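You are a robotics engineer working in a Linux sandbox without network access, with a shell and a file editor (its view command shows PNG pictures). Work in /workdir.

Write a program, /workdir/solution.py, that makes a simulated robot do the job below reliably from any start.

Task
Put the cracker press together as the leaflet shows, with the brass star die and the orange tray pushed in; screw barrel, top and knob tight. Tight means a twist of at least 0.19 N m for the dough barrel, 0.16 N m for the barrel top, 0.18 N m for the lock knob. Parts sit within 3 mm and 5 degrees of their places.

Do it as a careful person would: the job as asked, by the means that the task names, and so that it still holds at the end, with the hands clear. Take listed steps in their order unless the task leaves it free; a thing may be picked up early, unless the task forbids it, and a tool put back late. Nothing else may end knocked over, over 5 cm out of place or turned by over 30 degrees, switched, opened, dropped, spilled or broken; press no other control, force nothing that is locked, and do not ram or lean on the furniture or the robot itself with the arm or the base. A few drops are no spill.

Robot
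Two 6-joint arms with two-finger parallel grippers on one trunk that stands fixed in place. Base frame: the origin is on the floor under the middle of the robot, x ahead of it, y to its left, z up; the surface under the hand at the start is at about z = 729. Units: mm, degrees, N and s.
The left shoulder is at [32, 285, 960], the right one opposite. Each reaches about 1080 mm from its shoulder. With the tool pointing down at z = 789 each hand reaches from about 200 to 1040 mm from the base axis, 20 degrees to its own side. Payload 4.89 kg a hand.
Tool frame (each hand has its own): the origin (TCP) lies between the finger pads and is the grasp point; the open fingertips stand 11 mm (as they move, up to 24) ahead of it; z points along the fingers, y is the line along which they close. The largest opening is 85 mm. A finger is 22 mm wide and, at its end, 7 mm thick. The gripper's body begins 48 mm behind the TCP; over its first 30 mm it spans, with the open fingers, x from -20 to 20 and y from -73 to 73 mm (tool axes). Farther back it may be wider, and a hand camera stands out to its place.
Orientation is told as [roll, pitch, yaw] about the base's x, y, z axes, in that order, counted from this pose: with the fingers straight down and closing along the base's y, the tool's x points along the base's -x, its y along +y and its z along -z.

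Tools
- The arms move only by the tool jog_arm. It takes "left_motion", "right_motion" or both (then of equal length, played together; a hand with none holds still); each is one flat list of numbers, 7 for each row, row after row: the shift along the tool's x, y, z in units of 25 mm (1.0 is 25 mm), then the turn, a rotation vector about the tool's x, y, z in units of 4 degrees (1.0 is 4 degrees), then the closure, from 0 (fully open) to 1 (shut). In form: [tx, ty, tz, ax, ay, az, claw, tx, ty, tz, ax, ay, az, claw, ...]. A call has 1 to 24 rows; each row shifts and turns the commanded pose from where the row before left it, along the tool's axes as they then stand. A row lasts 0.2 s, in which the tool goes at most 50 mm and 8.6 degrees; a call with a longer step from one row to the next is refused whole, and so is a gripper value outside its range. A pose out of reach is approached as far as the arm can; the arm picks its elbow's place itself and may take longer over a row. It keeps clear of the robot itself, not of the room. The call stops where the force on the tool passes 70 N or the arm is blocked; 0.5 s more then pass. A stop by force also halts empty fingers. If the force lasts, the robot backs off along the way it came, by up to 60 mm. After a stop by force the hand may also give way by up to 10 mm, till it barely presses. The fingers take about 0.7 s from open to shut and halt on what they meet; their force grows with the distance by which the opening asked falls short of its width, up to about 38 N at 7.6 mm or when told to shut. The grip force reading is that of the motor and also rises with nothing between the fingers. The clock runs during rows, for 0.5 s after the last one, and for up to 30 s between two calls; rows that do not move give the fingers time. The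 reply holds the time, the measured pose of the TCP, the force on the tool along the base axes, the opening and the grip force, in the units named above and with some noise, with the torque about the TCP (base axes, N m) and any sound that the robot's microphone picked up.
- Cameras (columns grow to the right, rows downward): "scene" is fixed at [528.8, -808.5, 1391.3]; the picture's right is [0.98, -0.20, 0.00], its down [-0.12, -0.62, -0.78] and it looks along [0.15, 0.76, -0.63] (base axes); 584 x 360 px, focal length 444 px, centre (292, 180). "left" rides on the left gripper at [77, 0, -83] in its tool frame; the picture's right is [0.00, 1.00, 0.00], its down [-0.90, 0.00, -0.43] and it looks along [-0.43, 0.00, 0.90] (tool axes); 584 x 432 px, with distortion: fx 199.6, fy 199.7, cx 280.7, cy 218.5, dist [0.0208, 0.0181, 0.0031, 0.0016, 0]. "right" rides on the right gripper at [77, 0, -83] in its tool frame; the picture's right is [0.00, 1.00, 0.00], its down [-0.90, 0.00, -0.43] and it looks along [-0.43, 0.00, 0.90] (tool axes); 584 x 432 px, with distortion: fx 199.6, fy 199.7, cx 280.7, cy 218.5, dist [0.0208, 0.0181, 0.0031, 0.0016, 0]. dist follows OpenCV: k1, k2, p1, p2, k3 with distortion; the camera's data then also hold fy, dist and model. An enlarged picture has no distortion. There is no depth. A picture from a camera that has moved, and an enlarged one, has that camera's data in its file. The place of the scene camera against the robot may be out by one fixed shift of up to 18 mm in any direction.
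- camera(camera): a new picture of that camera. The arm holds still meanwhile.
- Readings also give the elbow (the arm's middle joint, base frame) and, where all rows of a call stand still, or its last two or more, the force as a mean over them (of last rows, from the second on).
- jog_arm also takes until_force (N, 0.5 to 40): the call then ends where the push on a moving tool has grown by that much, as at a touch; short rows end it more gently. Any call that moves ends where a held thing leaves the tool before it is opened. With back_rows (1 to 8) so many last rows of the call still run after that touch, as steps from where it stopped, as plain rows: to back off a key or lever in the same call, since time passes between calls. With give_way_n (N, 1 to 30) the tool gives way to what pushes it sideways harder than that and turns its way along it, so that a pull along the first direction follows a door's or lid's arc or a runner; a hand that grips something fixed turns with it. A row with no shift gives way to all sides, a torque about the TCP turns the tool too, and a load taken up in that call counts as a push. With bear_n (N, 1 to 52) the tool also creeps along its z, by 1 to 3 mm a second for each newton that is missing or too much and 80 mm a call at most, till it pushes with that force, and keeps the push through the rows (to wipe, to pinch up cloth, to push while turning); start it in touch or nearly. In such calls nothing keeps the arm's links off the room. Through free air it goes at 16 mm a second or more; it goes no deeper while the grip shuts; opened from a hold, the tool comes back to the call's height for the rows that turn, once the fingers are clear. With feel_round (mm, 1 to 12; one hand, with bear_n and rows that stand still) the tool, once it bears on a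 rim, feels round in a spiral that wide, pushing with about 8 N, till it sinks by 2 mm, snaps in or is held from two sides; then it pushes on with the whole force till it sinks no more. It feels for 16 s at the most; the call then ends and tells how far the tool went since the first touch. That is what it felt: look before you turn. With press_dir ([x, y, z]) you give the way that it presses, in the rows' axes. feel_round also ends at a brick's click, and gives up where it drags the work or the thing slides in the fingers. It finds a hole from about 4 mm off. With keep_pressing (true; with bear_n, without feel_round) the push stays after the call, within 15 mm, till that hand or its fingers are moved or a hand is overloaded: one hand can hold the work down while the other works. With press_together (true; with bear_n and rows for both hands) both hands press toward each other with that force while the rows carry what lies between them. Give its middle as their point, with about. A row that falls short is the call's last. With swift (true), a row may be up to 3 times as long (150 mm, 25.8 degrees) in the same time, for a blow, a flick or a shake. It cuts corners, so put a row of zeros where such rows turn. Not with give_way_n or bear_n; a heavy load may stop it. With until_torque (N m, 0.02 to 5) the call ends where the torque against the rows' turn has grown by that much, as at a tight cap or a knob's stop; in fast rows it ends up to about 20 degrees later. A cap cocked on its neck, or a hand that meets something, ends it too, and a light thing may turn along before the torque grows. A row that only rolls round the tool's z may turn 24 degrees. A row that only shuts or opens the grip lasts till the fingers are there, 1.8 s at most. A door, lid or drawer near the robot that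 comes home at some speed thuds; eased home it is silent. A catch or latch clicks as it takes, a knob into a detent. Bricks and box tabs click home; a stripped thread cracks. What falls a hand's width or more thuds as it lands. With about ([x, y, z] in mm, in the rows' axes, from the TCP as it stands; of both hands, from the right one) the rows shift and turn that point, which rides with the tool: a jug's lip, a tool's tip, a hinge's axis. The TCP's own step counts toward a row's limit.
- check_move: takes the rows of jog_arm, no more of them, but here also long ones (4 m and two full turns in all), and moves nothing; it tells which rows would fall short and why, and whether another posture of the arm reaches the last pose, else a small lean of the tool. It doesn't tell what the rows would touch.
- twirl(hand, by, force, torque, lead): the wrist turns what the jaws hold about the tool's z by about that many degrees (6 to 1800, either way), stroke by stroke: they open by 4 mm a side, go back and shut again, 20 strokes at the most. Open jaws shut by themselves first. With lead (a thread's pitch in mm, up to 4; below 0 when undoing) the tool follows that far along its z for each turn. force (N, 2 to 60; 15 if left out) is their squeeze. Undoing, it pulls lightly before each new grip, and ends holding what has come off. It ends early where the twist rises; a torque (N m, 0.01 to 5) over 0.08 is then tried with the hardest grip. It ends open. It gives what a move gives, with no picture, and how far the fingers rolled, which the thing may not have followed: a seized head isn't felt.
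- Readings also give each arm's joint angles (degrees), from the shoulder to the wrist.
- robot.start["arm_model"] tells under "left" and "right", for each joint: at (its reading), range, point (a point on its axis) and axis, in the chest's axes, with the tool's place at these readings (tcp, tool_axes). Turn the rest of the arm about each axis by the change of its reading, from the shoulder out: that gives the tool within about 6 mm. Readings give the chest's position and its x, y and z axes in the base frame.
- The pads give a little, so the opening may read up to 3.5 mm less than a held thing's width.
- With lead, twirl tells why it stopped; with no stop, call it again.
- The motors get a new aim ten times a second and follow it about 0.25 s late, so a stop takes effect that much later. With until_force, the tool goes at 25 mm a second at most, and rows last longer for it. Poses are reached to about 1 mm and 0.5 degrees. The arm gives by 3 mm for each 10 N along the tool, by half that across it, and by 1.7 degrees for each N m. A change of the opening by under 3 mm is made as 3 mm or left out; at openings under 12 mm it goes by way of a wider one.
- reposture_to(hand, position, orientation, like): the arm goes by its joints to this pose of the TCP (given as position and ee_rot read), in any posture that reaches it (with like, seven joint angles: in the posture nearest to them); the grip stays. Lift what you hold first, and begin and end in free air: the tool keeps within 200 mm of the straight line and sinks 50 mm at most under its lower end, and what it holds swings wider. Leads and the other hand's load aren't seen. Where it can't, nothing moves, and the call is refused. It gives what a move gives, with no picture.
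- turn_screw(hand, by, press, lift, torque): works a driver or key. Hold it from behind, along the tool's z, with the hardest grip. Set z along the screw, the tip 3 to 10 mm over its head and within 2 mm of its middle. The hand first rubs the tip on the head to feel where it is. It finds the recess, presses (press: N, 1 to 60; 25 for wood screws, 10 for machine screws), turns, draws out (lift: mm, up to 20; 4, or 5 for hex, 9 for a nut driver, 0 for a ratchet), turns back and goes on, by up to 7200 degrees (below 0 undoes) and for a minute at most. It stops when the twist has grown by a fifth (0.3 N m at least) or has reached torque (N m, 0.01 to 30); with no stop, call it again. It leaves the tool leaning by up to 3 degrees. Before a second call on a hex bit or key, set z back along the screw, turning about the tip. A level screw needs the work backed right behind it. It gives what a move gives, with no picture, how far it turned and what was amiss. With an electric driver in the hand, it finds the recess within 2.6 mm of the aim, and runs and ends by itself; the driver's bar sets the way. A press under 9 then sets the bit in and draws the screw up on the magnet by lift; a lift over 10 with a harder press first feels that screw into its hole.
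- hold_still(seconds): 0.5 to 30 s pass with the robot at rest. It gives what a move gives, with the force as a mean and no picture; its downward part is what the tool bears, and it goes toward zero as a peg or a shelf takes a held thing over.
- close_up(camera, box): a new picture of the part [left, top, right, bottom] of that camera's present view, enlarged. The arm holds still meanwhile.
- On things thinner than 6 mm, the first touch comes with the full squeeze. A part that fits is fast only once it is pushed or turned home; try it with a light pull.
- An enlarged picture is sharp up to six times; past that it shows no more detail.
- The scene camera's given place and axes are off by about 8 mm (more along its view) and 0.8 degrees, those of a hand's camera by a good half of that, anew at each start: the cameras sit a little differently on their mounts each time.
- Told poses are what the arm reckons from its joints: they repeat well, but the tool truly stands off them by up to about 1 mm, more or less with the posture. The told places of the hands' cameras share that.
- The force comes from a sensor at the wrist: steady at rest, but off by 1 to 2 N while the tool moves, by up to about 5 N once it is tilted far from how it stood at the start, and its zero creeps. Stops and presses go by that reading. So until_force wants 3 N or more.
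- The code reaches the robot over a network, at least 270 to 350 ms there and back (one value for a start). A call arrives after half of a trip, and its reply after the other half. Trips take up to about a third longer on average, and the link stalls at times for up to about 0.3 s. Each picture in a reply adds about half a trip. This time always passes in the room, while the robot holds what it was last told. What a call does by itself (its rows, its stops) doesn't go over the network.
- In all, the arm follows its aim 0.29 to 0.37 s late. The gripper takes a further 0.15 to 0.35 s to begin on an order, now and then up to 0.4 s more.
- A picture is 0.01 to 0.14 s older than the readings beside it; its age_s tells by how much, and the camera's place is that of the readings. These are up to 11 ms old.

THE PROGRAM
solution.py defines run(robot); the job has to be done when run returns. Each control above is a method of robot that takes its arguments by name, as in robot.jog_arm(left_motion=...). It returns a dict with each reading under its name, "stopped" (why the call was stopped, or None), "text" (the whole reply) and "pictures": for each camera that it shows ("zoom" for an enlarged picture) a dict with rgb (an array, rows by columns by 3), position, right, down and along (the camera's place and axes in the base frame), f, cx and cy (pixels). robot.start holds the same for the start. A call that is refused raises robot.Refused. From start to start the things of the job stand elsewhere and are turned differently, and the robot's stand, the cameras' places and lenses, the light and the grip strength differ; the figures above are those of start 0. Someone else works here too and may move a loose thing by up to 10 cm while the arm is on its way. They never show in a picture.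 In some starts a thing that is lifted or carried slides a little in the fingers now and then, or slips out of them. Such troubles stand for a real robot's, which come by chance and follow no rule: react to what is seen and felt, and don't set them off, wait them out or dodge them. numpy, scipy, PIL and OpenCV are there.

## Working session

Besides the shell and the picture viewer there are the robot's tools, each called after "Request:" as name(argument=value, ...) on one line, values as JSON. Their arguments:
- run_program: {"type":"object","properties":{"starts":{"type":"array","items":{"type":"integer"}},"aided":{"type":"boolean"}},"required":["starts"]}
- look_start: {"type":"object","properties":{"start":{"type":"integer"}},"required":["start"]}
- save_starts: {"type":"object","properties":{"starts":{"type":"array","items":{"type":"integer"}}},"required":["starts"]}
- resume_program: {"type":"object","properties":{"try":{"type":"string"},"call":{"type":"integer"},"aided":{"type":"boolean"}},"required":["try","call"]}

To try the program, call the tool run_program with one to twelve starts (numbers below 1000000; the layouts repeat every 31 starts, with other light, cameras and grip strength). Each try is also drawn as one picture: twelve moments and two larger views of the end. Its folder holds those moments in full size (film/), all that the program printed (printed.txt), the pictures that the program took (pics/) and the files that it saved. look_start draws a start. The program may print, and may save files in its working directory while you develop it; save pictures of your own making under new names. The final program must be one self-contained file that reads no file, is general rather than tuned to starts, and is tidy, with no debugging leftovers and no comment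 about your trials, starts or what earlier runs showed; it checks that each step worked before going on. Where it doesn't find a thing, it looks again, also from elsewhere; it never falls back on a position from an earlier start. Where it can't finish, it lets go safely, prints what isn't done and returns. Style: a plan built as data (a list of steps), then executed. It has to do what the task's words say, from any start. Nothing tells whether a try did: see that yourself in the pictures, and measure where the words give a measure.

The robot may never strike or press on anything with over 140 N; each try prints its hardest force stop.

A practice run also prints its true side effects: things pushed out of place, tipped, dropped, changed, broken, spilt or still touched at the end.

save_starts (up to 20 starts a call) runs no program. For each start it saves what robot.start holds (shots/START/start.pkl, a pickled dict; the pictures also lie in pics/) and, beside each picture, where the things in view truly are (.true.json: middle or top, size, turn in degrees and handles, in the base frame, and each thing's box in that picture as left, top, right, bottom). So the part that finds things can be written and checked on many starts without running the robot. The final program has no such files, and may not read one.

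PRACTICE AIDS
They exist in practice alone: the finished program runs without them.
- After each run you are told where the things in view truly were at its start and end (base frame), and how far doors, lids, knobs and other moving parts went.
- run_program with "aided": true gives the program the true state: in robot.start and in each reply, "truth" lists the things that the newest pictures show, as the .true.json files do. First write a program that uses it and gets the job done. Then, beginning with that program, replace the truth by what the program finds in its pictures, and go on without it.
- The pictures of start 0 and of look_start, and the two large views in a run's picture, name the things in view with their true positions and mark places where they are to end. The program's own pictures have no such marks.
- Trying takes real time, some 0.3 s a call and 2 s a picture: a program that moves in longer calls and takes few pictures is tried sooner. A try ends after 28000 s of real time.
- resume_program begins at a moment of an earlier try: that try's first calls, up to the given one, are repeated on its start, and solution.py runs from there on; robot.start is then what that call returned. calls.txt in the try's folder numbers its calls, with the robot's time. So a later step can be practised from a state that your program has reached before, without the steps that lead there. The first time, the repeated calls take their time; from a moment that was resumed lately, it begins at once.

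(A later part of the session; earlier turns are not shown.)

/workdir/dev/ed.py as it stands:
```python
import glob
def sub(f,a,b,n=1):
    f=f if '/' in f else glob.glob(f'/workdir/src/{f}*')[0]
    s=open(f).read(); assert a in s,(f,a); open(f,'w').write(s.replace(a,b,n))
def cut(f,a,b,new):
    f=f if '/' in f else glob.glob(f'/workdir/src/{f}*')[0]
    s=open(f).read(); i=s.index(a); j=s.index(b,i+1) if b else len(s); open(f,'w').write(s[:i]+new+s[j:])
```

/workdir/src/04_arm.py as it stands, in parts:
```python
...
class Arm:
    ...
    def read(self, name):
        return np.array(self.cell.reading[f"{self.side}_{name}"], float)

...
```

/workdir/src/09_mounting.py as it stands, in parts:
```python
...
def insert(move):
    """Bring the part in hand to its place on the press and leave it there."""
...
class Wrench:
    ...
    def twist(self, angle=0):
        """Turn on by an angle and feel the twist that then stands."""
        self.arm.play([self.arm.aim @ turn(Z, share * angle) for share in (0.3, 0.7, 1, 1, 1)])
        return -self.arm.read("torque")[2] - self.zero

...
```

```bash
cd /workdir && W=150 bash dev/lg 029_start14 4 1 48
```

```text
== 4 screw the barrel tight 192 cpu 26
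 #75 study stand q 0.80 [667.7 -15.9 46.3] tilt 0.0 yaw 179.6 err [0.7 0.1 -0.5] tilt 0 yaw 180.0
197 505s r __init__.grip 1 [638.8 -95.6 241.8] [-20.6 -18.8 133.3] F [-1.8 -1.4 -0.7] Tz -0.16 w 57.6 
198 511s r __init__.travel 24 [659.2 -52.1 242.2] [7.1 -0.7 -1.5] F [-1.1 -0.3 0.6] Tz -0.03 w 57.6 
199 514s r __init__.travel 11 [667.2 -36.2 211.9] [0.1 0.1 -48.5] F [-0.7 0.2 0.6] Tz 0.0 w 57.6 
201 518s r __init__.spin 9 [667.5 -36. 212.3] [-0.2 -0.2 131.4] F [-0.3 0.3 0.3] Tz -0.01 w 57.6 
 #77 __init__ barrel q 0.76 [667.2 -36.1 135.3] tilt 0.0 yaw 59.6 err [0.2 -0.1 -0.5] tilt 0 yaw -26.0
203 522s r reach_for.glide 12 [667.7 -35.9 167.4] [-0.2 -0.2 131.4] F [-0.7 -0.1 0.9] Tz 0.01 w 57.6 5 
207 528s r regrip.twist 5 [667.6 -35.8 167.5] [0.3 0.1 -178.6] F [-1.1 0.1 0.6] Tz -0.01 w 57.6 
208 530s r clasp.grip 1 [667.6 -36.1 167.6] [0.3 0.1 -178.2] F [-0.7 -1.1 1.4] Tz 0.01 w 43.6 20.5 
209 535s r run_down.spin 22 [667.6 -36.1 165.7] [-0.1 -0.2 -138.4] F [-0.2 -0.4 3.7] Tz 0.04 w 43.6 4 0.1 
213 545s r regrip.twist 5 [667.5 -36. 166.7] [0.1 0.1 -178.5] F [-0.6 0.1 0.2] Tz -0.01 w 57.6 
214 547s r clasp.grip 1 [667.3 -36.1 167.6] [0.1 0.1 -178.5] F [-0.8 -0.4 0.1] Tz -0.02 w 43.2 23.6 
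215 556s r run_down.spin 22 [667.5 -36.1 165.8] [0. 0. -138.3] F [0.2 0.1 3.7] Tz 0.03 w 43.2 4 0.1 
219 565s r regrip.twist 5 [667.1 -35.9 166.6] [-0.1 0.1 -178.3] F [-0.4 0.7 1.1] Tz -0.01 w 56.8 
220 567s r clasp.grip 1 [667.1 -36.1 166.6] [-0.1 0.1 -178.3] F [-0.2 -0.5 0.8] Tz 0.01 w 43.6 20.1 
221 569s r run_down.spin 22 [667.5 -35.7 166.1] [-0.1 0. 114.9] F [0. 0.1 1.3] Tz -0.18 w 43.2 4 0.1  7 : TORQUE
222 571s r run_down.twist 5 [667.5 -35.7 166.1] [-0.1 0. 112.9] F [-0.2 -0.3 0.7] Tz 0.2 w 43.2 
223 572s r run_down.spin 17 [667.6 -35.6 165.] [-0.1 0. 99.4] F [0.7 -0.1 1.2] Tz -0.34 w 43.2 4 0.1  3 : TORQUE
224 575s r run_down.twist 5 [667.6 -35.5 165.] [-0.1 0. 97.5] F [0.1 0. 0.8] Tz 0.34 w 43.2 
225 576s r run_down.spin 16 [667.4 -35.4 165.7] [-0.1 0. 95.5] F [-1.4 0.7 1.2] Tz -0.11 w 43.6 4 0.1  2 : TORQUE
226 579s r run_down.twist 5 [667.4 -35.4 165.7] [-0.1 0. 93.1] F [0.3 -0.4 3.7] Tz 0.45 w 43.6 
227 583s r run_down.spin 16 [667.6 -35.9 159.3] [0.1 0.1 -137.7] F [-0.3 -0.1 2.9] Tz 0.26 w 44.0 4 0.1 
231 593s r regrip.twist 5 [667.5 -35.8 167.2] [-0.1 0. -178.7] F [-0.3 0.2 0.1] Tz -0.01 w 57.6 
232 594s r clasp.grip 1 [667.7 -36.3 167.] [0.1 0. -178.7] F [-0.2 -2.5 0.4] Tz -0.03 w 43.6 21.1 
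233 596s r run_down.spin 22 [667.6 -36.3 166.9] [0.1 0. -179.8] F [-1.1 -0.6 0.9] Tz -0.21 w 44.0 4 0.1  2 : TORQUE
234 598s r run_down.twist 5 [667.7 -36.3 166.9] [0.1 0. 177.4] F [0.1 -0.1 0.3] Tz 0.25 w 44.0 
235 599s r run_down.spin 21 [667.7 -36.6 164.8] [0.1 0.1 135.6] F [0.1 0.6 1.2] Tz -0.18 w 44.0 4 0.1  4 : TORQUE
236 601s r run_down.twist 5 [667.7 -36.6 164.8] [0.1 0.1 132.9] F [-0.8 0.3 1.2] Tz 0.26 w 44.0 
237 603s r run_down.spin 19 [667.1 -36.9 163.2] [0.1 0.1 91.5] F [-0.2 0. 1.] Tz -0.17 w 43.6 4 0.1  4 : TORQUE
238 605s r run_down.twist 5 [667.1 -36.7 163.2] [0.1 0.1 88.8] F [0. 0.1 0.8] Tz 0.3 w 44.0 
239 608s r run_down.spin 16 [666.7 -36.5 159.5] [-0.1 0.1 0.2] F [0.1 0.8 0.8] Tz -0.2 w 44.0 4 0.1  8 : TORQUE
240 610s r run_down.twist 5 [666.7 -36.5 159.6] [-0.1 0.1 -2.4] F [-0.2 0. 0.6] Tz 0.25 w 44.0 
241 611s r run_down.spin 10 [666.6 -36.1 158.3] [-0.1 0.2 -25.8] F [0.1 0.2 0.4] Tz -0.27 w 43.2 4 0.1  4 : TORQUE
242 613s r run_down.twist 5 [666.4 -36. 158.3] [-0.1 0.2 -27.7] F [-0.3 0.5 0.4] Tz 0.28 w 43.2 
243 615s r run_down.spin 8 [666.7 -36.3 157.2] [0. 0.2 -43.9] F [1. 0.6 0.4] Tz -0.23 w 43.6 4 0.1  3 : TORQUE
244 618s r run_down.twist 5 [666.2 -35.8 157.4] [-0.1 0.2 -44.5] F [0.3 0.1 0.7] Tz 0.19 w 43.2 
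245 619s r run_down.spin 7 [666.5 -35.5 157.3] [-0.1 0.2 -56.7] F [-1. -0.4 0.7] Tz -0.37 w 43.2 4 0.1  3 : TORQUE
246 622s r run_down.twist 5 [666.4 -35.3 157.4] [-0.1 0.2 -58.1] F [-0.1 0.1 3.2] Tz 0.32 w 43.2 
247 624s r run_down.spin 6 [667.1 -36.5 154.2] [0. -0.1 -137.2] F [3. -1.5 1.5] Tz 0.27 w 44.0 4 0.1 
251 634s r regrip.twist 5 [666.3 -35.6 166.9] [0.1 -0.2 -178.6] F [-0.1 0.9 0.1] Tz -0.03 w 57.6 
252 636s r clasp.grip 1 [666.6 -36.5 167.] [0.2 -0.2 -178.7] F [-0.1 -3.2 0.8] Tz -0.03 w 43.6 21.2 
253 637s r run_down.spin 22 [666.6 -36.5 166.9] [0.1 -0.2 -179.2] F [0. -0.2 0.7] Tz -0.2 w 43.6 4 0.1  2 : TORQUE
254 639s r run_down.twist 5 [666.5 -36.5 166.9] [0.1 -0.2 177.8] F [-0.4 0. 0.5] Tz 0.28 w 44.0 
255 643s r run_down.spin 22 [666.6 -36.4 159.9] [-0.1 0.1 -22.9] F [0. 0.7 0.9] Tz -0.19 w 44.0 4 0.1  15 : TORQUE
256 645s r run_down.twist 5 [666.4 -36.3 159.9] [-0.1 0.1 -25.5] F [0. 0.5 0.] Tz 0.26 w 44.0 
!! the thread of the barrel does not take
257 647s l let_go.grip 1 [429.6 400.5 343.7] [0. -0.1 0.2] F [-0.8 -0.7 -0.3] Tz 0.01 w 85.2 
```

```bash
cd /workdir && W=150 bash dev/lg 029_start2 4 1 30
```

```text
== 4 screw the barrel tight 192 cpu 26
 #76 study stand q 0.82 [731.6 -62.8 46.3] tilt 0.0 yaw 81.0 err [-0.4 -0.8 -0.5] tilt 0 yaw 81.0
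197 505s r __init__.grip 1 [677.2 -154.8 230.9] [-30.3 -8.2 150.1] F [2.4 -1.4 -0.6] Tz 0.16 w 57.2 
198 511s r __init__.travel 24 [698.2 -98.9 290.1] [8.7 -9.1 30.] F [1.3 -0.5 -0.6] Tz 0.02 w 57.2 
199 516s r __init__.travel 19 [711.9 -59.9 212.8] [-0.2 0.2 -51.6] F [0.9 -0.1 -0.2] Tz 0.0 w 57.2 
201 519s r __init__.spin 9 [711.6 -59.8 212.4] [0.2 -0.2 128.6] F [1.1 0.6 -0.9] Tz 0.0 w 57.2 
 #78 __init__ barrel q 0.78 [712.2 -59.2 135.2] tilt 0.0 yaw 80.0 err [0.2 -0.2 -0.5] tilt 0 yaw 165.0
203 523s r reach_for.glide 12 [712.5 -59.1 167.5] [0.1 -0.3 128.5] F [1.7 0.1 -0.7] Tz 0.0 w 57.2 5 
207 530s r regrip.twist 5 [712.6 -59. 167.9] [0. 0.3 178.7] F [0.8 -0.3 -0.9] Tz -0.01 w 57.2 
208 532s r clasp.grip 1 [712.6 -59. 167.9] [0. 0.3 178.7] F [1. 0. -0.6] Tz -0.03 w 43.6 29.7 
209 538s r run_down.spin 22 [712.2 -59.3 165.7] [0. 0. -141.4] F [1.1 -0.2 3.9] Tz 0.03 w 43.2 4 0.1 
213 548s r regrip.twist 5 [712.2 -59. 166.4] [0. 0.2 178.6] F [1.2 1.3 -0.8] Tz -0.02 w 56.8 
214 549s r clasp.grip 1 [712.2 -59.2 166.4] [0.1 0.2 178.6] F [1.1 0.1 -0.2] Tz -0.01 w 43.6 25.7 
215 556s r run_down.spin 22 [712.2 -59.1 164.6] [0.1 0. -141.3] F [0.2 -0.6 3.9] Tz 0.03 w 43.6 4 0.1 
219 566s r regrip.twist 5 [712.4 -59.7 166.2] [-0.3 0.2 178.5] F [0.3 1. -0.6] Tz -0.01 w 57.6 
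220 568s r clasp.grip 1 [712.4 -59.5 166.2] [-0.1 -0.2 178.5] F [0.5 1.6 -0.6] Tz 0.0 w 44.0 24.6 
221 570s r run_down.spin 22 [712. -59.7 165.3] [0. 0. 114.8] F [0.9 0.8 -0.2] Tz -0.11 w 43.6 4 0.1  7 : TORQUE
222 572s r run_down.twist 5 [711.9 -59.6 165.3] [0. 0. 111.6] F [0.5 1.5 0.] Tz 0.11 w 43.6 
223 573s r run_down.spin 17 [712.1 -59.6 164.7] [-0.1 0. 95.8] F [1. 0.8 -0.7] Tz -0.31 w 43.2 4 0.1  3 : TORQUE
224 576s r run_down.twist 5 [712.1 -59.5 164.7] [0. 0. 93.9] F [1. 0.3 -1.3] Tz 0.3 w 43.2 
225 577s r run_down.spin 16 [712.1 -59.3 164.3] [-0.2 0. 82.6] F [0.1 1.3 -0.6] Tz -0.27 w 44.0 4 0.1  3 : TORQUE
226 580s r run_down.twist 5 [712.1 -59.3 164.4] [-0.2 0. 79.6] F [1.5 0.2 0.8] Tz 0.09 w 43.6 
227 581s r run_down.spin 15 [712. -59.2 163.5] [-0.1 0. 70.1] F [2.8 1.6 0.5] Tz -0.32 w 43.2 4 0.1  3 : TORQUE
228 584s r run_down.twist 5 [712. -59.2 163.6] [-0.1 0. 68.3] F [0.7 0. -0.2] Tz 0.34 w 43.2 
229 586s r run_down.spin 14 [712.4 -58.6 163.6] [-0.1 -0.1 59.4] F [2.8 1. -0.5] Tz -0.21 w 43.6 4 0.1  3 : TORQUE
230 588s r run_down.twist 5 [712.1 -59.1 163.7] [-0.2 -0.2 57.2] F [1.1 1. 2.] Tz 0.21 w 43.2 
231 590s r run_down.spin 14 [712.3 -59.1 162.9] [-0.2 -0.2 44.1] F [0.9 0.3 -0.4] Tz -0.37 w 43.2 4 0.1  3 : TORQUE
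232 593s r run_down.twist 5 [712.4 -59.1 163.] [-0.2 -0.2 41.9] F [1.4 0.7 0.] Tz 0.31 w 43.2 
233 594s r run_down.spin 13 [712.9 -58.6 163.2] [-0.2 -0.3 38.7] F [1.9 2.2 -0.5] Tz -0.27 w 44.0 4 0.1  2 : TORQUE
234 597s r run_down.twist 5 [712.2 -59. 163.3] [-0.2 -0.3 36.2] F [0.3 0.7 1.9] Tz 0.2 w 43.6 
```

```bash
cd /workdir && W=130 bash dev/lg 028_start0 4 8 45
```

```text
190 490s r regrip.twist 3 [815.5 -110.7 166.9] [0.1 -0.1 172.6] F [-0.2 1.1 1.] Tz 0.01 w 56.8 
191 492s r clasp.grip 1 [815.5 -110.8 166.9] [0.1 -0.1 172.6] F [-0.3 1. 1.1] Tz 0.01 w 43.1 
192 498s r run_down.spin 22 [815.3 -111. 165.3] [0.1 -0.2 -147.1] F [-0.1 1. 3.5] Tz 0.06 w 43.1 4 0.09 
196 507s r regrip.twist 3 [815.6 -110.2 166.4] [0.1 -0.1 172.8] F [-0.1 0.3 0.6] Tz 0.0 w 56.8 
197 509s r clasp.grip 1 [815.5 -110.9 166.5] [0. -0.1 172.8] F [-0.1 0.6 0.4] Tz 0.01 w 43.5 
198 516s r run_down.spin 22 [815.4 -111. 164.9] [0. -0.1 -147.2] F [0.6 0.3 3.2] Tz 0.04 w 43.5 4 0.09 
202 526s r regrip.twist 3 [815.9 -110.8 166.6] [-0.2 0.2 172.9] F [0. 1.3 0.2] Tz 0.0 w 57.6 
203 527s r clasp.grip 1 [815.9 -111.1 166.7] [-0.2 0.2 172.9] F [-0.2 0.2 0.2] Tz -0.02 w 44.1 
204 530s r run_down.spin 22 [815.7 -111.3 166.4] [-0.2 0.2 113.8] F [0.1 0.1 1.1] Tz -0.17 w 44.1 4 0.09  5 : TORQUE
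205 531s r run_down.twist 3 [815.7 -111.3 166.4] [-0.2 0.2 114.] F [0.1 0.4 0.5] Tz -0.16 w 44.1 
206 532s r run_down.spin 18 [815.7 -111.3 166.4] [-0.2 0.2 112.5] F [-0.3 1.5 0.6] Tz -0.18 w 44.1 4 0.09  2 : TORQUE
207 534s r run_down.twist 3 [815.7 -111.3 166.4] [-0.2 0.2 112.7] F [-0.5 1.3 0.7] Tz -0.17 w 44.1 
208 535s r run_down.spin 18 [815.7 -111.3 166.3] [-0.2 0.2 110.5] F [0.6 1.3 1.2] Tz -0.17 w 44.1 4 0.09  2 : TORQUE
209 537s r run_down.twist 3 [815.7 -111.3 166.3] [-0.2 0.2 111.1] F [0.4 1.4 0.5] Tz -0.17 w 44.1 
210 538s r run_down.spin 18 [815.7 -111.3 166.2] [-0.2 0.2 109.] F [0.3 0.9 0.4] Tz -0.15 w 44.1 4 0.09  2 : TORQUE
211 540s r run_down.twist 3 [815.6 -111.3 166.2] [-0.2 0.2 109.4] F [-0.1 1.1 -0.1] Tz -0.16 w 44.1 
212 541s r run_down.spin 18 [815.6 -111.2 165.9] [-0.2 0.2 108.2] F [0.2 1.6 1.4] Tz -0.13 w 43.5 4 0.09  2 : TORQUE
213 542s r run_down.twist 3 [815.7 -111.2 165.9] [-0.2 0.2 108.8] F [0.2 2.1 1.3] Tz -0.11 w 43.5 
214 544s r run_down.spin 18 [815.6 -111.1 165.9] [-0.2 0.2 106.2] F [-0.8 1. 0.6] Tz -0.12 w 43.1 4 0.09  2 : TORQUE
215 545s r run_down.twist 3 [815.6 -111.1 165.9] [-0.2 0.2 106.5] F [-0.5 1. 0.6] Tz -0.1 w 43.1 
216 546s r run_down.spin 17 [815.6 -111.1 165.9] [-0.2 0.2 103.4] F [0.4 0.9 0.8] Tz -0.15 w 43.1 4 0.09  2 : TORQUE
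217 548s r run_down.twist 3 [815.6 -111.1 165.9] [-0.2 0.2 103.6] F [0.2 1.3 0.5] Tz -0.14 w 43.1 
218 549s r run_down.spin 17 [815.6 -111.1 165.9] [-0.2 0.2 102.1] F [0.8 1.1 0.9] Tz -0.17 w 43.1 4 0.09  2 : TORQUE
219 550s r run_down.twist 3 [815.6 -111.1 165.9] [-0.2 0.2 102.2] F [0.7 0.8 0.3] Tz -0.15 w 43.1 
220 552s r run_down.spin 17 [815.6 -111.1 165.8] [-0.2 0.2 99.6] F [0.2 0.6 1.2] Tz -0.19 w 43.1 4 0.09  2 : TORQUE
221 553s r run_down.twist 3 [815.6 -111.1 165.8] [-0.2 0.2 100.1] F [0. 0.9 1.] Tz -0.17 w 43.1 
222 554s r run_down.spin 17 [815.6 -111.1 165.8] [-0.2 0.2 98.8] F [0.2 0.7 0.4] Tz -0.21 w 43.1 4 0.09  2 : TORQUE
223 556s r run_down.twist 3 [815.6 -111.1 165.8] [-0.2 0.2 99.1] F [0.3 0.6 0.6] Tz -0.21 w 43.1 
224 557s r run_down.spin 17 [815.6 -111.1 165.8] [-0.2 0.2 97.8] F [-0.7 0.8 1.1] Tz -0.23 w 43.1 4 0.09  2 : TORQUE
225 559s r run_down.twist 3 [815.6 -111.1 165.8] [-0.2 0.2 98.1] F [-0.1 0.6 0.7] Tz -0.2 w 43.1 
226 560s r run_down.spin 17 [815.6 -111.1 165.8] [-0.2 0.2 97.1] F [0. 1.2 1.6] Tz -0.21 w 43.1 4 0.09  2 : TORQUE
227 562s r run_down.twist 3 [815.6 -111.1 165.8] [-0.2 0.2 97.5] F [-0.4 1.5 0.9] Tz -0.2 w 43.1 
228 562s r run_down.spin 17 [815.6 -111.1 165.8] [-0.2 0.2 96.5] F [-0.5 0.9 0.9] Tz -0.23 w 43.1 4 0.09  2 : TORQUE
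229 564s r run_down.twist 3 [815.6 -111.1 165.8] [-0.2 0.2 96.7] F [0. 0.9 0.6] Tz -0.22 w 43.1 
230 565s r run_down.spin 17 [815.6 -111.1 165.8] [-0.2 0.2 95.3] F [0.2 1.5 1.2] Tz -0.26 w 43.1 4 0.09  2 : TORQUE
231 567s r run_down.twist 3 [815.6 -111.1 165.8] [-0.2 0.2 95.5] F [0. 1.3 0.8] Tz -0.26 w 43.1 
232 568s r run_down.spin 17 [815.6 -111.1 165.8] [-0.2 0.2 93.4] F [0.8 1.2 0.6] Tz -0.28 w 43.1 4 0.09  2 : TORQUE
233 570s r run_down.twist 3 [815.6 -111.1 165.8] [-0.2 0.2 94.] F [0.6 1.6 0.9] Tz -0.28 w 43.1 
```

```bash
cd /workdir && python - <<'E'
import sys; sys.path.insert(0,'dev')
from ed import *
sub('09','return -self.arm.read("torque")[2] - self.zero','return self.arm.read("torque")[2] - self.zero')
E
W=150 bash dev/lg 029_start3 1 | grep -v 'anchor_views' | sed -n 12,62p
```

```text
69 172s l set_down.glide 11 [693.6 -187.9 43.] [-0.5 -11.3 -44.8] F [-0.5 -1. -0.8] Tz 0.03 w 76.0 4 
70 175s l set_down.glide 20 [694.3 -188.3 34.2] [-0.4 -11.5 -44.8] F [0.5 -1.8 0.4] Tz 0.03 w 76.0 3.5  11 : TOUCH
71 176s l let_go.grip 1 [694.3 -187.3 34.5] [-0.2 -11.1 -44.8] F [-0.4 -0.3 0.] Tz 0.01 w 84.8 
 #32 study tray q 0.74 [724.5 -218.8 17.8] tilt 0.7 yaw -134.7 err [-0.5 0.2 1.3] tilt 0 yaw -135.0
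 #34 take tray q 0.84 [726.4 -219.6 19.1] tilt 0.6 yaw -134.7 err [1.4 -0.6 2.5] tilt 0 yaw -135.0
 #35 take tray q 0.79 [725.8 -219.5 19.5] tilt 0.4 yaw -134.7 err [0.8 -0.5 2.9] tilt 0 yaw -135.0
81 204s r reach_for.glide 13 [756.3 -248.6 34.5] [0. -11.7 135.2] F [0.4 -0.1 -0.4] Tz 0.01 w 85.2 5 
82 206s r clasp.grip 1 [756.3 -248.6 34.8] [0. -11.7 135.2] F [0.2 -0.1 1.2] Tz 0.05 w 76.0 34.6 
83 209s r pick_up.glide 12 [755.8 -248.6 83.8] [0. -11.7 135.2] F [0.9 0.3 0.1] Tz 0.0 w 76.0 
84 214s r insert.travel 19 [807.8 -97. 128.7] [0.1 -12. 81.1] F [-0.5 0.1 -0.4] Tz -0.04 w 76.0 
 #37 measure_load tray q 0.68 [814.3 -54.3 111.9] tilt 0.5 yaw 171.4 err [-0.7 0.7 1.3] tilt 0 yaw 171.0
88 224s r insert.glide 18 [808. -97.1 55.1] [0.2 -11.5 81.1] F [0. 0.4 0.3] Tz 0.0 w 76.0 6 
 #39 measure_load tray q 0.71 [813.8 -53.7 37.3] tilt 0.3 yaw 172.1 err [-1.2 1.3 0.8] tilt 0 yaw 171.0
91 227s r insert.glide 6 [808.2 -97.1 48.7] [0.2 -11.4 80.] F [0. 0.7 -0.3] Tz 0.0 w 76.0 
92 230s r slide_in.glide 12 [807.6 -97.6 42.] [0.3 -11.4 80.] F [-0.4 0.3 -0.4] Tz -0.05 w 76.0 4  9 : TOUCH
93 232s r slide_in.glide 5 [807.8 -97.7 43.1] [0.2 -11.4 80.] F [-0.3 0.1 0.2] Tz -0.04 w 76.0 
94 237s r slide_in.glide 20 [819.9 -15.1 41.8] [0.2 -11.4 80.1] F [-0.2 0.2 -0.2] Tz -0.01 w 76.0 8 
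95 240s r slide_in.glide 13 [821.1 -9.2 42.3] [0.4 -11.2 80.3] F [-0.5 -0.3 -0.1] Tz -0.02 w 76.0 5  10 : TOUCH
 #41 measure_load tray q 0.59 [828.1 34.4 25.9] tilt 2.4 yaw 170.6 err [-0.9 1.4 0.3] tilt 2 yaw 170.0
98 246s r withdraw.glide 21 [807.7 -98.5 42.5] [0.4 -11.1 80.2] F [0.3 0.3 -0.2] Tz -0.02 w 76.0 15 
99 248s r withdraw.glide 6 [807.4 -98.2 55.] [0.4 -11.1 80.2] F [0.1 0.2 -1.1] Tz -0.04 w 76.0 15 
100 250s r insert.glide 5 [807.7 -97.4 56.8] [0.8 -9.1 80.6] F [-0.2 0.6 -0.4] Tz -0.04 w 76.0 6 
 #43 measure_load tray q 0.69 [813.5 -54.3 38.6] tilt 0.4 yaw 171.6 err [-1.5 1.7 1.] tilt 0 yaw 171.0
103 253s r insert.glide 6 [807.3 -97.2 49.6] [1.4 -9.2 80.] F [-0.3 0.6 0.] Tz -0.01 w 76.0 
104 256s r slide_in.glide 12 [808.4 -96.9 44.2] [1.3 -9.4 80.] F [0.7 0.7 1.1] Tz -0.01 w 76.0 4  8 : TOUCH
105 257s r slide_in.glide 5 [807.9 -96.8 44.6] [1.4 -9.2 80.] F [-0.7 0.3 -0.4] Tz -0.03 w 76.0 
106 262s r slide_in.glide 20 [819.7 -16.7 44.1] [1.4 -9.2 80.] F [-0.4 0. -0.6] Tz -0.02 w 76.0 8 
107 266s r slide_in.glide 13 [821.3 -8.3 43.6] [1.4 -9.2 80.3] F [-1.3 -0.6 -0.7] Tz 0.15 w 76.0 5  13 : TOUCH
 #45 measure_load tray q 0.58 [827.4 33. 26.5] tilt 0.7 yaw 170.8 err [-0.6 -0. 1.] tilt 1 yaw 171.0
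110 272s r withdraw.glide 21 [806.8 -94. 44.1] [1.4 -9.2 80.] F [0.1 0.1 -1.1] Tz -0.02 w 76.0 15 
111 274s r withdraw.glide 6 [806.9 -94.1 54.5] [1.3 -9.2 80.] F [-0.3 0.3 -0.5] Tz -0.05 w 76.0 15 
112 276s r insert.glide 5 [808. -94.7 56.1] [1. -8.5 80.6] F [0. 0.3 -0.6] Tz -0.02 w 76.0 6 
 #47 measure_load tray q 0.69 [813.6 -51.5 37.7] tilt 0.4 yaw 171.6 err [-1.4 1.5 0.2] tilt 1 yaw 171.0
115 279s r insert.glide 6 [807.6 -96.8 49.1] [1.5 -8.6 80.] F [0.1 0.8 0.6] Tz -0.02 w 76.0 
116 282s r slide_in.glide 12 [808.2 -96.2 43.8] [1.5 -8.7 80.] F [0.7 0.1 1.4] Tz 0.0 w 76.0 4  8 : TOUCH
117 283s r slide_in.glide 5 [807.6 -97.3 44.6] [1.5 -8.6 80.] F [0.4 0.3 -0.3] Tz 0.0 w 76.0 
118 288s r slide_in.glide 20 [819.8 -15.6 44.6] [1.5 -8.6 80.] F [0.4 0.7 -0.4] Tz -0.01 w 76.0 8 
119 291s r slide_in.glide 13 [821.6 -8.2 44.8] [1.5 -8.5 80.1] F [0.2 -0.3 0.5] Tz 0.01 w 76.0 5  11 : TOUCH
 #49 measure_load tray q 0.59 [828.5 34.7 27.2] tilt 1.0 yaw 170.7 err [-0.5 1.7 0.6] tilt 1 yaw 170.0
122 297s r withdraw.glide 21 [807.8 -96.4 43.9] [1.5 -8.6 80.] F [-0.2 0.6 -0.3] Tz -0.03 w 76.0 15 
123 300s r withdraw.glide 6 [807.8 -96.3 55.5] [1.5 -8.6 80.] F [-0.6 0.5 -0.2] Tz -0.03 w 76.0 15 
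!! the tray does not go in
125 306s r withdraw.glide 5 [807.7 -96.3 55.4] [1.5 -8.6 80.] F [-0.1 0.6 0.] Tz -0.01 w 76.0 15 
126 308s r withdraw.glide 5 [807.7 -96.3 55.4] [1.5 -8.6 80.] F [0.1 0.7 0.1] Tz -0.01 w 76.0 15 
127 314s r set_down.travel 24 [700.7 -216. 148.9] [0.9 -7.6 -0.7] F [-0.3 0.9 -0.5] Tz -0.06 w 76.0 
128 316s r set_down.travel 5 [701.2 -215.9 84.8] [0.9 -7.6 -0.7] F [0.2 1.1 0.9] Tz -0.04 w 76.0 
 #50 measure_load tray q 0.75 [742.9 -215.9 67.6] tilt 0.4 yaw 89.5 err [-1.1 1.1 2.] tilt 1 yaw 89.0
130 320s r set_down.glide 12 [702.7 -216.3 42.9] [1.1 -8.1 -0.3] F [0.2 0.4 0.6] Tz -0.01 w 76.0 4 
131 323s r set_down.glide 20 [702.8 -216.2 35.1] [1. -8.2 -0.3] F [0.5 0.5 0.6] Tz -0.03 w 76.0 3.5  11 : TOUCH
132 324s r let_go.grip 1 [702.8 -216.2 35.1] [1.1 -8.2 -0.3] F [0.2 0.6 0.4] Tz -0.04 w 84.8 
 #51 study stand q 0.86 [827.7 32.9 46.3] tilt 0.0 yaw -8.8 err [-0.3 -0.1 0.7] tilt 0 yaw -9.0
```

```bash
cd /workdir && W=130 bash dev/lg 029_start3 1 | sed -n 72,110p; for s in 14 2; do echo == $s; W=130 bash dev/lg 029_start$s 1 | tail -14; done
```

```text
 #56 take tray q 0.79 [745.7 -216.4 18.7] tilt 0.2 yaw 89.9 err [-0.3 0.6 2.2] tilt 0 yaw 90.0
147 364s r reach_for.glide 13 [787.5 -216.6 32.5] [-0.2 11.7 -0.3] F [-0.2 0.3 1.] Tz 0.03 w 84.8 5 
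148 366s r clasp.grip 1 [787.4 -216.6 32.9] [-0.2 11.7 -0.4] F [-0.3 0.2 2.4] Tz 0.05 w 76.0 31.9 
149 369s r pick_up.glide 12 [787.4 -217.1 82.5] [-0.2 11.7 -0.4] F [0.2 0.4 0.4] Tz -0.01 w 76.0 
150 374s r insert.travel 24 [807.4 -101.3 125.4] [0.1 11.3 -94.6] F [-0.4 0.5 -0.9] Tz -0.04 w 76.0 
151 376s r insert.travel 3 [808.1 -96. 127.6] [-0.2 11.8 -99.1] F [0.1 0. -0.5] Tz -0.02 w 76.0 
 #57 anchor_views stand q 0.68 [827.6 34.3 46.9] tilt 0.0 yaw -8.8 err [-0.4 1.3 1.3] tilt 0 yaw -9.0
 #58 measure_load tray q 0.71 [814.8 -54.3 112.2] tilt 0.1 yaw -9.0 err [-0.2 1.7 0.6] tilt 0 yaw -9.0
155 386s r insert.glide 18 [807.7 -95.4 52.4] [-0.2 11.8 -99.1] F [-0.4 0.6 0.4] Tz -0.01 w 76.0 6 
 #59 anchor_views stand q 0.65 [827.1 33.9 46.9] tilt 0.0 yaw -8.8 err [-0.9 0.9 1.3] tilt 0 yaw -9.0
 #60 measure_load tray q 0.72 [814.8 -53.6 36.5] tilt 0.9 yaw -9.2 err [-0.2 1.4 -0.1] tilt 0 yaw -9.0
158 389s r insert.glide 5 [806.8 -96. 47.1] [-0.9 11.9 -98.7] F [0.4 0. -0.1] Tz 0.0 w 76.0 
159 392s r slide_in.glide 12 [807.1 -96.3 39.4] [-0.9 12.1 -98.8] F [1.2 0.5 -1.] Tz -0.16 w 76.0 4  9 : TOUCH
160 394s r slide_in.glide 5 [807. -96.2 41.2] [-1.1 12.3 -98.7] F [0.3 0.5 -0.5] Tz -0.03 w 76.0 
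161 399s r slide_in.glide 20 [819.3 -15.1 41.2] [-1.1 12.3 -98.7] F [-0.8 -0.1 0.4] Tz -0.03 w 76.0 8 
162 402s r slide_in.glide 13 [820.6 -6.7 40.8] [-1. 12.1 -98.9] F [-0.5 -0.8 -0.3] Tz -0.08 w 76.0 5  12 : TOUCH
 #61 anchor_views stand q 0.61 [827.5 33.6 47.3] tilt 0.0 yaw -8.8 err [-0.5 0.6 1.7] tilt 0 yaw -9.0
 #62 measure_load tray q 0.54 [825.7 35.2 26.4] tilt 1.1 yaw -8.4 err [-1.3 1.2 0.9] tilt 1 yaw -9.0
 #63 measure_load tray q 0.56 [824.1 35.9 27.5] tilt 1.4 yaw -8.4 err [-2.9 1.9 1.9] tilt 1 yaw -9.0
165 408s r withdraw.glide 22 [806.9 -96.4 41.5] [-1. 12.1 -98.9] F [-0.1 0.9 0.2] Tz -0.02 w 76.0 15 
166 410s r withdraw.glide 5 [806.5 -97. 50.9] [-1. 12.1 -98.9] F [0. 0.9 -0.2] Tz -0.04 w 76.0 15 
167 412s r insert.glide 5 [810.4 -97.3 52.5] [-0.3 10.9 -99.2] F [-0.5 0.2 -0.8] Tz -0.03 w 76.0 6 
 #64 anchor_views stand q 0.65 [827.2 33.8 47.1] tilt 0.0 yaw -8.8 err [-0.8 0.8 1.6] tilt 0 yaw -9.0
 #65 measure_load tray q 0.72 [817.1 -55.5 36.5] tilt 0.8 yaw -9.2 err [0.1 1.5 0.9] tilt 0 yaw -9.0
170 416s r insert.glide 5 [807.3 -96. 47.2] [-1.1 11.5 -98.9] F [-0.1 0.2 0.3] Tz -0.03 w 76.0 
171 419s r slide_in.glide 12 [807.8 -96.6 36.8] [-0.9 11.9 -98.8] F [0. 0.8 2.8] Tz 0.0 w 76.0 4 
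172 421s r slide_in.glide 5 [807.8 -96.6 36.8] [-0.9 11.9 -98.8] F [-0.3 0.1 2.9] Tz -0.01 w 76.0 
173 426s r slide_in.glide 20 [820.3 -16.5 37.6] [-0.7 11.3 -98.9] F [-0.1 -2. 5.3] Tz -0.08 w 76.0 8 
174 429s r slide_in.glide 13 [821.3 -6.3 37.4] [-0.5 11. -98.9] F [-1.2 -0.8 2.2] Tz -0.09 w 76.0 5  13 : TOUCH
 #66 anchor_views stand q 0.64 [827.5 33.7 47.4] tilt 0.0 yaw -8.8 err [-0.5 0.7 1.9] tilt 0 yaw -9.0
 #67 measure_load tray q 0.60 [826.6 35.6 22.5] tilt 0.2 yaw -8.5 err [-1.4 1.6 1.9] tilt 0 yaw -9.0
177 432s r let_go.grip 1 [821.1 -6.2 34.5] [-0.9 11.7 -99.] F [-0.6 0.5 0.3] Tz -0.04 w 84.8 
 #68 anchor_views stand q 0.83 [827.5 33.5 46.2] tilt 0.0 yaw -8.8 err [-0.5 0.5 0.7] tilt 0 yaw -9.0
 #69 confirm tray q 0.63 [824.7 32.3 22.] tilt 2.0 yaw -9.5 err [-3.3 -1.7 1.4] tilt 0 yaw -9.0
!! the tray does not sit in its place
== 14
 #40 measure_load tray q 0.65 [667.7 72.3 113.3] tilt 0.4 yaw -0.2 err [-0.3 1.3 0.4] tilt 0 yaw 180.0
105 281s l insert.glide 19 [668.2 114.9 51.9] [0.4 -0.1 -90.7] F [-0.2 0. -0.6] Tz 0.01 w 76.0 6 
 #41 anchor_views stand q 0.65 [667.3 -15.8 47.2] tilt 0.0 yaw 179.5 err [0.3 0.2 0.4] tilt 0 yaw 180.0
 #42 measure_load tray q 0.71 [668.1 72.8 37.4] tilt 1.3 yaw -0.5 err [1.1 0.8 -0.4] tilt 0 yaw 179.0
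108 284s l insert.glide 5 [669.1 115.3 46.7] [-0.8 -0.1 -90.7] F [-0.6 0.1 -0.4] Tz 0.01 w 76.0 
109 287s l slide_in.glide 12 [668.2 115. 35.6] [-0.5 -0.4 -90.8] F [-0.3 0.2 0.4] Tz 0.02 w 76.0 4  12 : TOUCH
110 289s l slide_in.glide 5 [667.7 115.7 36.1] [-0.7 -0.1 -90.7] F [0. -0.4 -0.2] Tz 0.05 w 76.0 
111 294s l slide_in.glide 20 [668.5 33.6 37.2] [-0.7 0. -90.8] F [-0.2 0.7 -1.] Tz -0.01 w 76.0 8 
112 297s l slide_in.glide 13 [668.4 26.1 36.8] [-0.7 0.1 -90.7] F [-0.5 1.7 0.1] Tz 0.03 w 76.0 5  11 : TOUCH
 #43 anchor_views stand q 0.73 [667.2 -15.6 47.2] tilt 0.0 yaw 179.5 err [0.2 0.4 0.4] tilt 0 yaw 180.0
 #44 measure_load tray q 0.61 [668.4 -17.4 21.6] tilt 1.0 yaw -0.3 err [0.4 -0.4 -1.3] tilt 1 yaw 179.0
115 300s l let_go.grip 1 [668.3 26.2 36.8] [-0.7 0. -90.7] F [-0.6 0.4 0.5] Tz -0.02 w 85.2 
 #45 anchor_views stand q 0.85 [667.7 -16.2 46.4] tilt 0.0 yaw 179.5 err [0.7 -0.2 -0.4] tilt 0 yaw 180.0
 #46 confirm tray q 0.67 [666.1 -16.4 21.4] tilt 1.6 yaw -0.4 err [-1.9 0.6 -0.4] tilt 0 yaw 179.0
== 2
 #41 measure_load tray q 0.69 [820.4 -75.5 113.1] tilt 0.4 yaw -99.1 err [0.4 -0.5 -0.6] tilt 0 yaw 81.0
105 280s r insert.glide 19 [862. -82.1 52.6] [0.3 0.4 171.1] F [1.3 0.3 -0.6] Tz 0.0 w 76.0 6 
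 #42 anchor_views stand q 0.48 [731.5 -62.9 46.6] tilt 0.0 yaw 80.9 err [-0.5 -0.9 -0.2] tilt 0 yaw 81.0
 #43 measure_load tray q 0.71 [820.3 -75.3 37.6] tilt 0.7 yaw -99.4 err [-0.7 0.7 -1.2] tilt 0 yaw 81.0
108 283s r insert.glide 5 [862. -83.3 46.4] [-0.5 0.5 171.2] F [0.3 0.3 -0.8] Tz 0.0 w 76.0 
109 286s r slide_in.glide 12 [861.9 -83.8 35.7] [-0.2 0.1 171.2] F [0.8 0.6 0.] Tz -0.01 w 76.0 4  12 : TOUCH
110 288s r slide_in.glide 5 [862. -83.4 36.4] [-0.3 0.2 171.2] F [1. 0.7 -1.3] Tz -0.01 w 76.0 
111 293s r slide_in.glide 20 [779.6 -70.7 35.9] [-0.3 0.2 171.2] F [0.9 0.2 -0.4] Tz -0.01 w 76.0 8 
112 296s r slide_in.glide 13 [772.7 -69.8 36.3] [-0.3 0.5 171.1] F [1.8 0.2 -0.6] Tz 0.0 w 76.0 5  11 : TOUCH
 #44 anchor_views stand q 0.58 [731.4 -62.7 47.2] tilt 0.0 yaw 80.9 err [-0.6 -0.7 0.4] tilt 0 yaw 81.0
 #45 measure_load tray q 0.63 [731.2 -63.7 21.5] tilt 1.2 yaw -98.5 err [0.2 -0.7 -0.3] tilt 1 yaw 81.0
115 299s r let_go.grip 1 [772.7 -69.8 36.4] [-0.3 0.5 171.6] F [1. -0.1 -0.6] Tz 0.0 w 85.2 
 #46 anchor_views stand q 0.83 [731. -62.7 46.7] tilt 0.0 yaw 80.9 err [-1. -0.7 -0.] tilt 0 yaw 81.0
 #47 confirm tray q 0.69 [730. -63.8 21.5] tilt 0.8 yaw -99.7 err [-1. -0.8 -0.2] tilt 0 yaw 81.0
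```

```bash
cd /workdir && cat dev/see.py | head -50; S=560 C=2 python dev/see.py 029_start3 69
```

```text
exec(open('/workdir/dev/off.py').read())
class Run:
    def __init__(s,name): s.D=pickle.load(open(f'/workdir/runs/{name}/dev.pkl','rb')); s.fits=s.D['fits']
    def cell(s,S,cell=None):
        cell=cell or Cell(Fake(S['reading'])); cell.reading=S['reading']; cell.table,cell.left_wall=S['table'],S['wall']
        for n,(o,c) in S['things'].items():
            t=cell.things[n]; t.offset=o; t.carrier=None if c is None else cell.things.get(c) or cell.arms[c=='right']
        for arm,d in zip(cell.arms,S['arms']):
            arm.__dict__.update(d); arm.load=next((t for t in cell.things.values() if t.carrier is arm),None); arm.span=arm.read('width')
        return cell
    def views(s,ids):
        cell=None; vs=[]
        for i in ids:
            e=s.D['views'][i]; cell=s.cell(e['state'],cell); rgb=cv2.imdecode(e['pic']['rgb'],1)[...,::-1].copy()
            v=View(dict(e['pic'],rgb=rgb),cell.arms[e['side']=='right']); v.rgb=rgb; v.truth=e['truth']; vs.append(v)
        return cell,vs
    def fit(s,k):
        f=s.fits[k]; cell,vs=s.views([i for i,_ in f['views']])
        for v,(_,c) in zip(vs,f['views']): v.camera=c
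        return cell,vs,cell.things[f['name']],f
if __name__=='__main__':
    ims=[]; size=int(os.environ.get('S',300))
    for a in sys.argv[1:]:
        if 'start' in a: R=Run(a); continue
        cell,vs,th,f=R.fit(int(a))
        for v in vs[:4]:
            im=overlay(v,[] if 'RAW' in os.environ else [(th,f['pose'])]) if 'FULL' in os.environ else crop(v,th,f['pose'],size)
            cv2.putText(im,f"{a} {f['q']:.2f}",(3,14),0,0.5,(255,0,255)); ims.append(im)
    grid(ims,cols=int(os.environ.get('C',5)))
```

View /workdir/tmp/a.png

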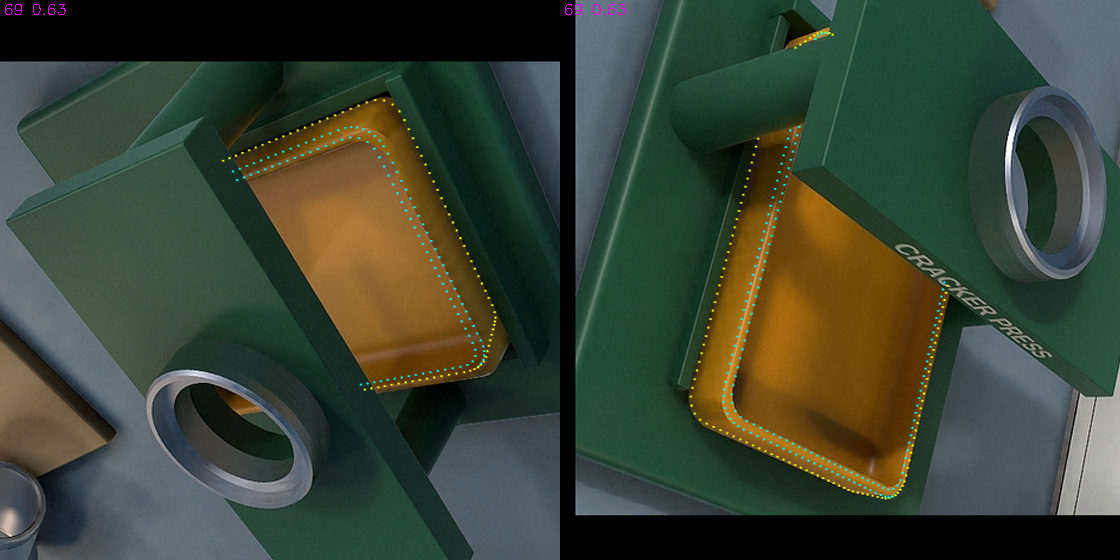

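```bash
cd /workdir && cat dev/p1.py; cat dev/off.py | head -40; W=130 bash dev/lg 029_start7 1 | grep -v glide | head -14
```

```text
# offline planner test on the surveyed layouts
exec(open('/workdir/dev/off.py').read())
for s in map(int,sys.argv[1:]):
    cell,sv,cv=prep(s+93); cell.left_wall=max(520,cell.things['left board'].middle[1]+370); T=cell.things; st=cell.stand
    if s==8: T['ribbon die'].put(None)
    t0=time.time(); out=[]
    for k in range(8):
        way,cl=plan_slide(cell)
        if cl:
            th=cl[0]; m=best_stopover(cell,th,grip_costs(cell,th,from_above(cell,th,th.pose)),avoid=carry(way[-1],(0,RUNWAY,0))); out.append(f'aside {th.name} {m.cost:.0f}'); th.put(m.goal)
        elif np.allclose(way[-1],st.pose): break
        else:
            takes=grip_costs(cell,st,[st.pose])
            moves=[best_move(cell,st,takes,grip_costs(cell,st,way[:k+1]),p) for k,p in enumerate(way) if angle_between(p[:3,0],st.pose[:3,0])<50]
            m=min(enumerate(moves),key=lambda p:p[1].cost-20*p[0])[1]
            out.append(f'slide {(place(m.goal)-place(st.pose))[:2].round()} {wrap(heading(m.goal[:3,0])-heading(st.pose[:3,0])):.0f} c{m.cost:.0f}'); st.put(m.goal)
    out.append(f'({time.time()-t0:.0f}s) d={[int(a.distance(place(st.pose))) for a in cell.arms]}')
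    for n in FITTINGS:
        p=T[n]; path=path_of(cell,p); leaves=grip_costs(cell,p,path); o=n
        for k in range(4):
            takes=grip_costs(cell,p,from_above(cell,p,p.pose)); m=best_move(cell,p,takes,leaves,path[-1])
            d=best_stopover(cell,p,takes,leaves) if m.cost>40 else m
            f=lambda m:f' {m.arm.side[0]}{angle_between(m.grip[:3,2],-Z):.0f}/{m.cost:.0f}'
            if d.cost+25>m.cost: o+=f(m); break
            if d.cost==np.inf: o+=' FAIL'; break
            o+=f(d)+f'>t{tilt(d.goal):.0f}'; p.put(d.goal)
        p.put(path[-1] if n not in THREADS else st.pose@shift(0,0,THREADS[n].height),st); out.append(o)
    print(s,' | '.join(out),f'{time.time()-t0:.0f}s',flush=True)
import pickle,glob,time,sys,os
os.environ.setdefault('OMP_NUM_THREADS','1'); os.environ.setdefault('OPENBLAS_NUM_THREADS','1')
for f in sorted(glob.glob('/workdir/src/[01]*.py')): exec(compile(open(f).read(),f,'exec'))
np.set_printoptions(precision=2,suppress=True,linewidth=200)
TN={'stand':'press stand','tray':'catch tray','top':'barrel top','handle':'plunger handle','knob':'lock knob','barrel':'dough barrel','left board':'press parts board','right board':'press parts board','leaflet':'press leaflet'}
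class Fake:
    def __init__(s,r): s.start=dict(r,pictures={})
def load(s):
    L=pickle.load(open(glob.glob(f'/workdir/runs/02[56]_start{s}/log.pkl')[0] if isinstance(s,int) else s,'rb'))
    cell=Cell(Fake(L[0]['reading'])); vs=[]
    for e in L:
        cell.reading=e['reading']; v=View(e['pic'],cell.arms[e['side']=='right']); v.rgb=np.asarray(e['pic']['rgb']); v.e=e; vs.append(v)
    return cell,vs
def truth(vs,name,near):
    c=[t for v in vs for t in v.e['truth'] if t['name']==TN.get(name,name) and 'centre' in t]
    return min(c,key=lambda t:length(t['centre']-near)) if c else None
def overlay(v,items,gain=1.3):
    im=np.clip(v.rgb*gain,0,255).astype(np.uint8)
    for thing,pose in items:
        for t in trace(thing,pose,[v]):
            for u,r in zip(v.project(carry(pose,t.points)),t.rim):
                cv2.circle(im,tuple(int(x) for x in u*16),8,(255,255,0) if r else (0,255,255),-1,cv2.LINE_AA,4)
    return im
def crop(v,thing,pose,size=240,r=None):
    m=carry(pose,thing.shape.middle); c=v.project(m); r=(r or thing.shape.radius*1.25)*v.scale(m); k=size/2/r
    M=np.array([[k,0,size/2-k*c[0]],[0,k,size/2-k*c[1]]])
    im=cv2.warpAffine(np.clip(v.rgb*1.3,0,255).astype(np.uint8),M,(size,size),flags=cv2.INTER_CUBIC)
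    for t in trace(thing,pose,[v]):
        for u,r in zip(v.project(carry(pose,t.points))*k+M[:,2],t.rim):
            cv2.circle(im,tuple(int(x) for x in u*16),8,(255,255,0) if r else (0,255,255),-1,cv2.LINE_AA,4)
    return im
def grid(ims,out='/workdir/tmp/a.png',cols=3):
    h,w=max(i.shape[0] for i in ims),max(i.shape[1] for i in ims)
    ims=[cv2.copyMakeBorder(i,0,h-i.shape[0],0,w-i.shape[1],0) for i in ims]
    while len(ims)%cols: ims.append(ims[0]*0)
    cv2.imwrite(out,np.vstack([np.hstack(ims[i:i+cols]) for i in range(0,len(ims),cols)])[...,::-1])
def prep(s,upto=None):
    cell,vs=load(s); sv=vs[:8]+vs[13:21]; cv=vs[8:13]+vs[21:]
    f=f'/workdir/tmp/prep{s}.pkl'
    if os.path.exists(f):
== 1 slide the tray in 50 cpu 20
 #25 study stand q 0.84 [888.8 -58.8 46.5] tilt 0.0 yaw -89.8 err [-0.2 0.2 0.3] tilt 0 yaw -90.0
!! there is no way to grip the stand
58 152s l let_go.grip 1 [430. 400.4 347.4] [0. -0.2 0.] F [0.2 0.6 0.1] Tz -0.01 w 85.1 
 #27 study stand q 0.85 [888.9 -58.7 46.2] tilt 0.0 yaw -89.8 err [-0.1 0.3 0.1] tilt 0 yaw -90.0
 #29 study barrel q 0.76 [732.2 -147.8 26.1] tilt 94.6 yaw 90.3 err [-0.8 0.2 -0.1] tilt 94 yaw 85.0
 #31 take barrel q 0.77 [732.3 -147.6 26.4] tilt 94.6 yaw 90.0 err [-0.7 0.4 0.2] tilt 94 yaw 85.0
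 #32 take barrel q 0.77 [732.2 -147.7 26.4] tilt 94.6 yaw 89.8 err [-0.8 0.3 0.2] tilt 94 yaw 85.0
77 203s r clasp.grip 1 [736. -147.7 29.4] [1.9 4.6 1.2] F [1.5 -0.7 0.1] Tz 0.04 w 43.2 22.0 
79 209s r set_down.travel 7 [765.8 -228.8 85.8] [0. 4.4 0.1] F [0. -0.1 -4.2] Tz 0.01 w 42.9 
 #33 measure_load barrel q 0.78 [761.9 -228.3 78.8] tilt 93.8 yaw 89.1 err [-0.1 0.7 0.6] tilt 94 yaw 85.0
83 218s r let_go.grip 1 [766.5 -229. 41.5] [-0.1 4.7 -0.3] F [0.6 0. 0.8] Tz 0.02 w 66.7 
 #34 study stand q 0.84 [888.8 -58.9 46.4] tilt 0.0 yaw -89.8 err [-0.2 0.1 0.2] tilt 0 yaw -90.0
!! there is no way to grip the stand
```

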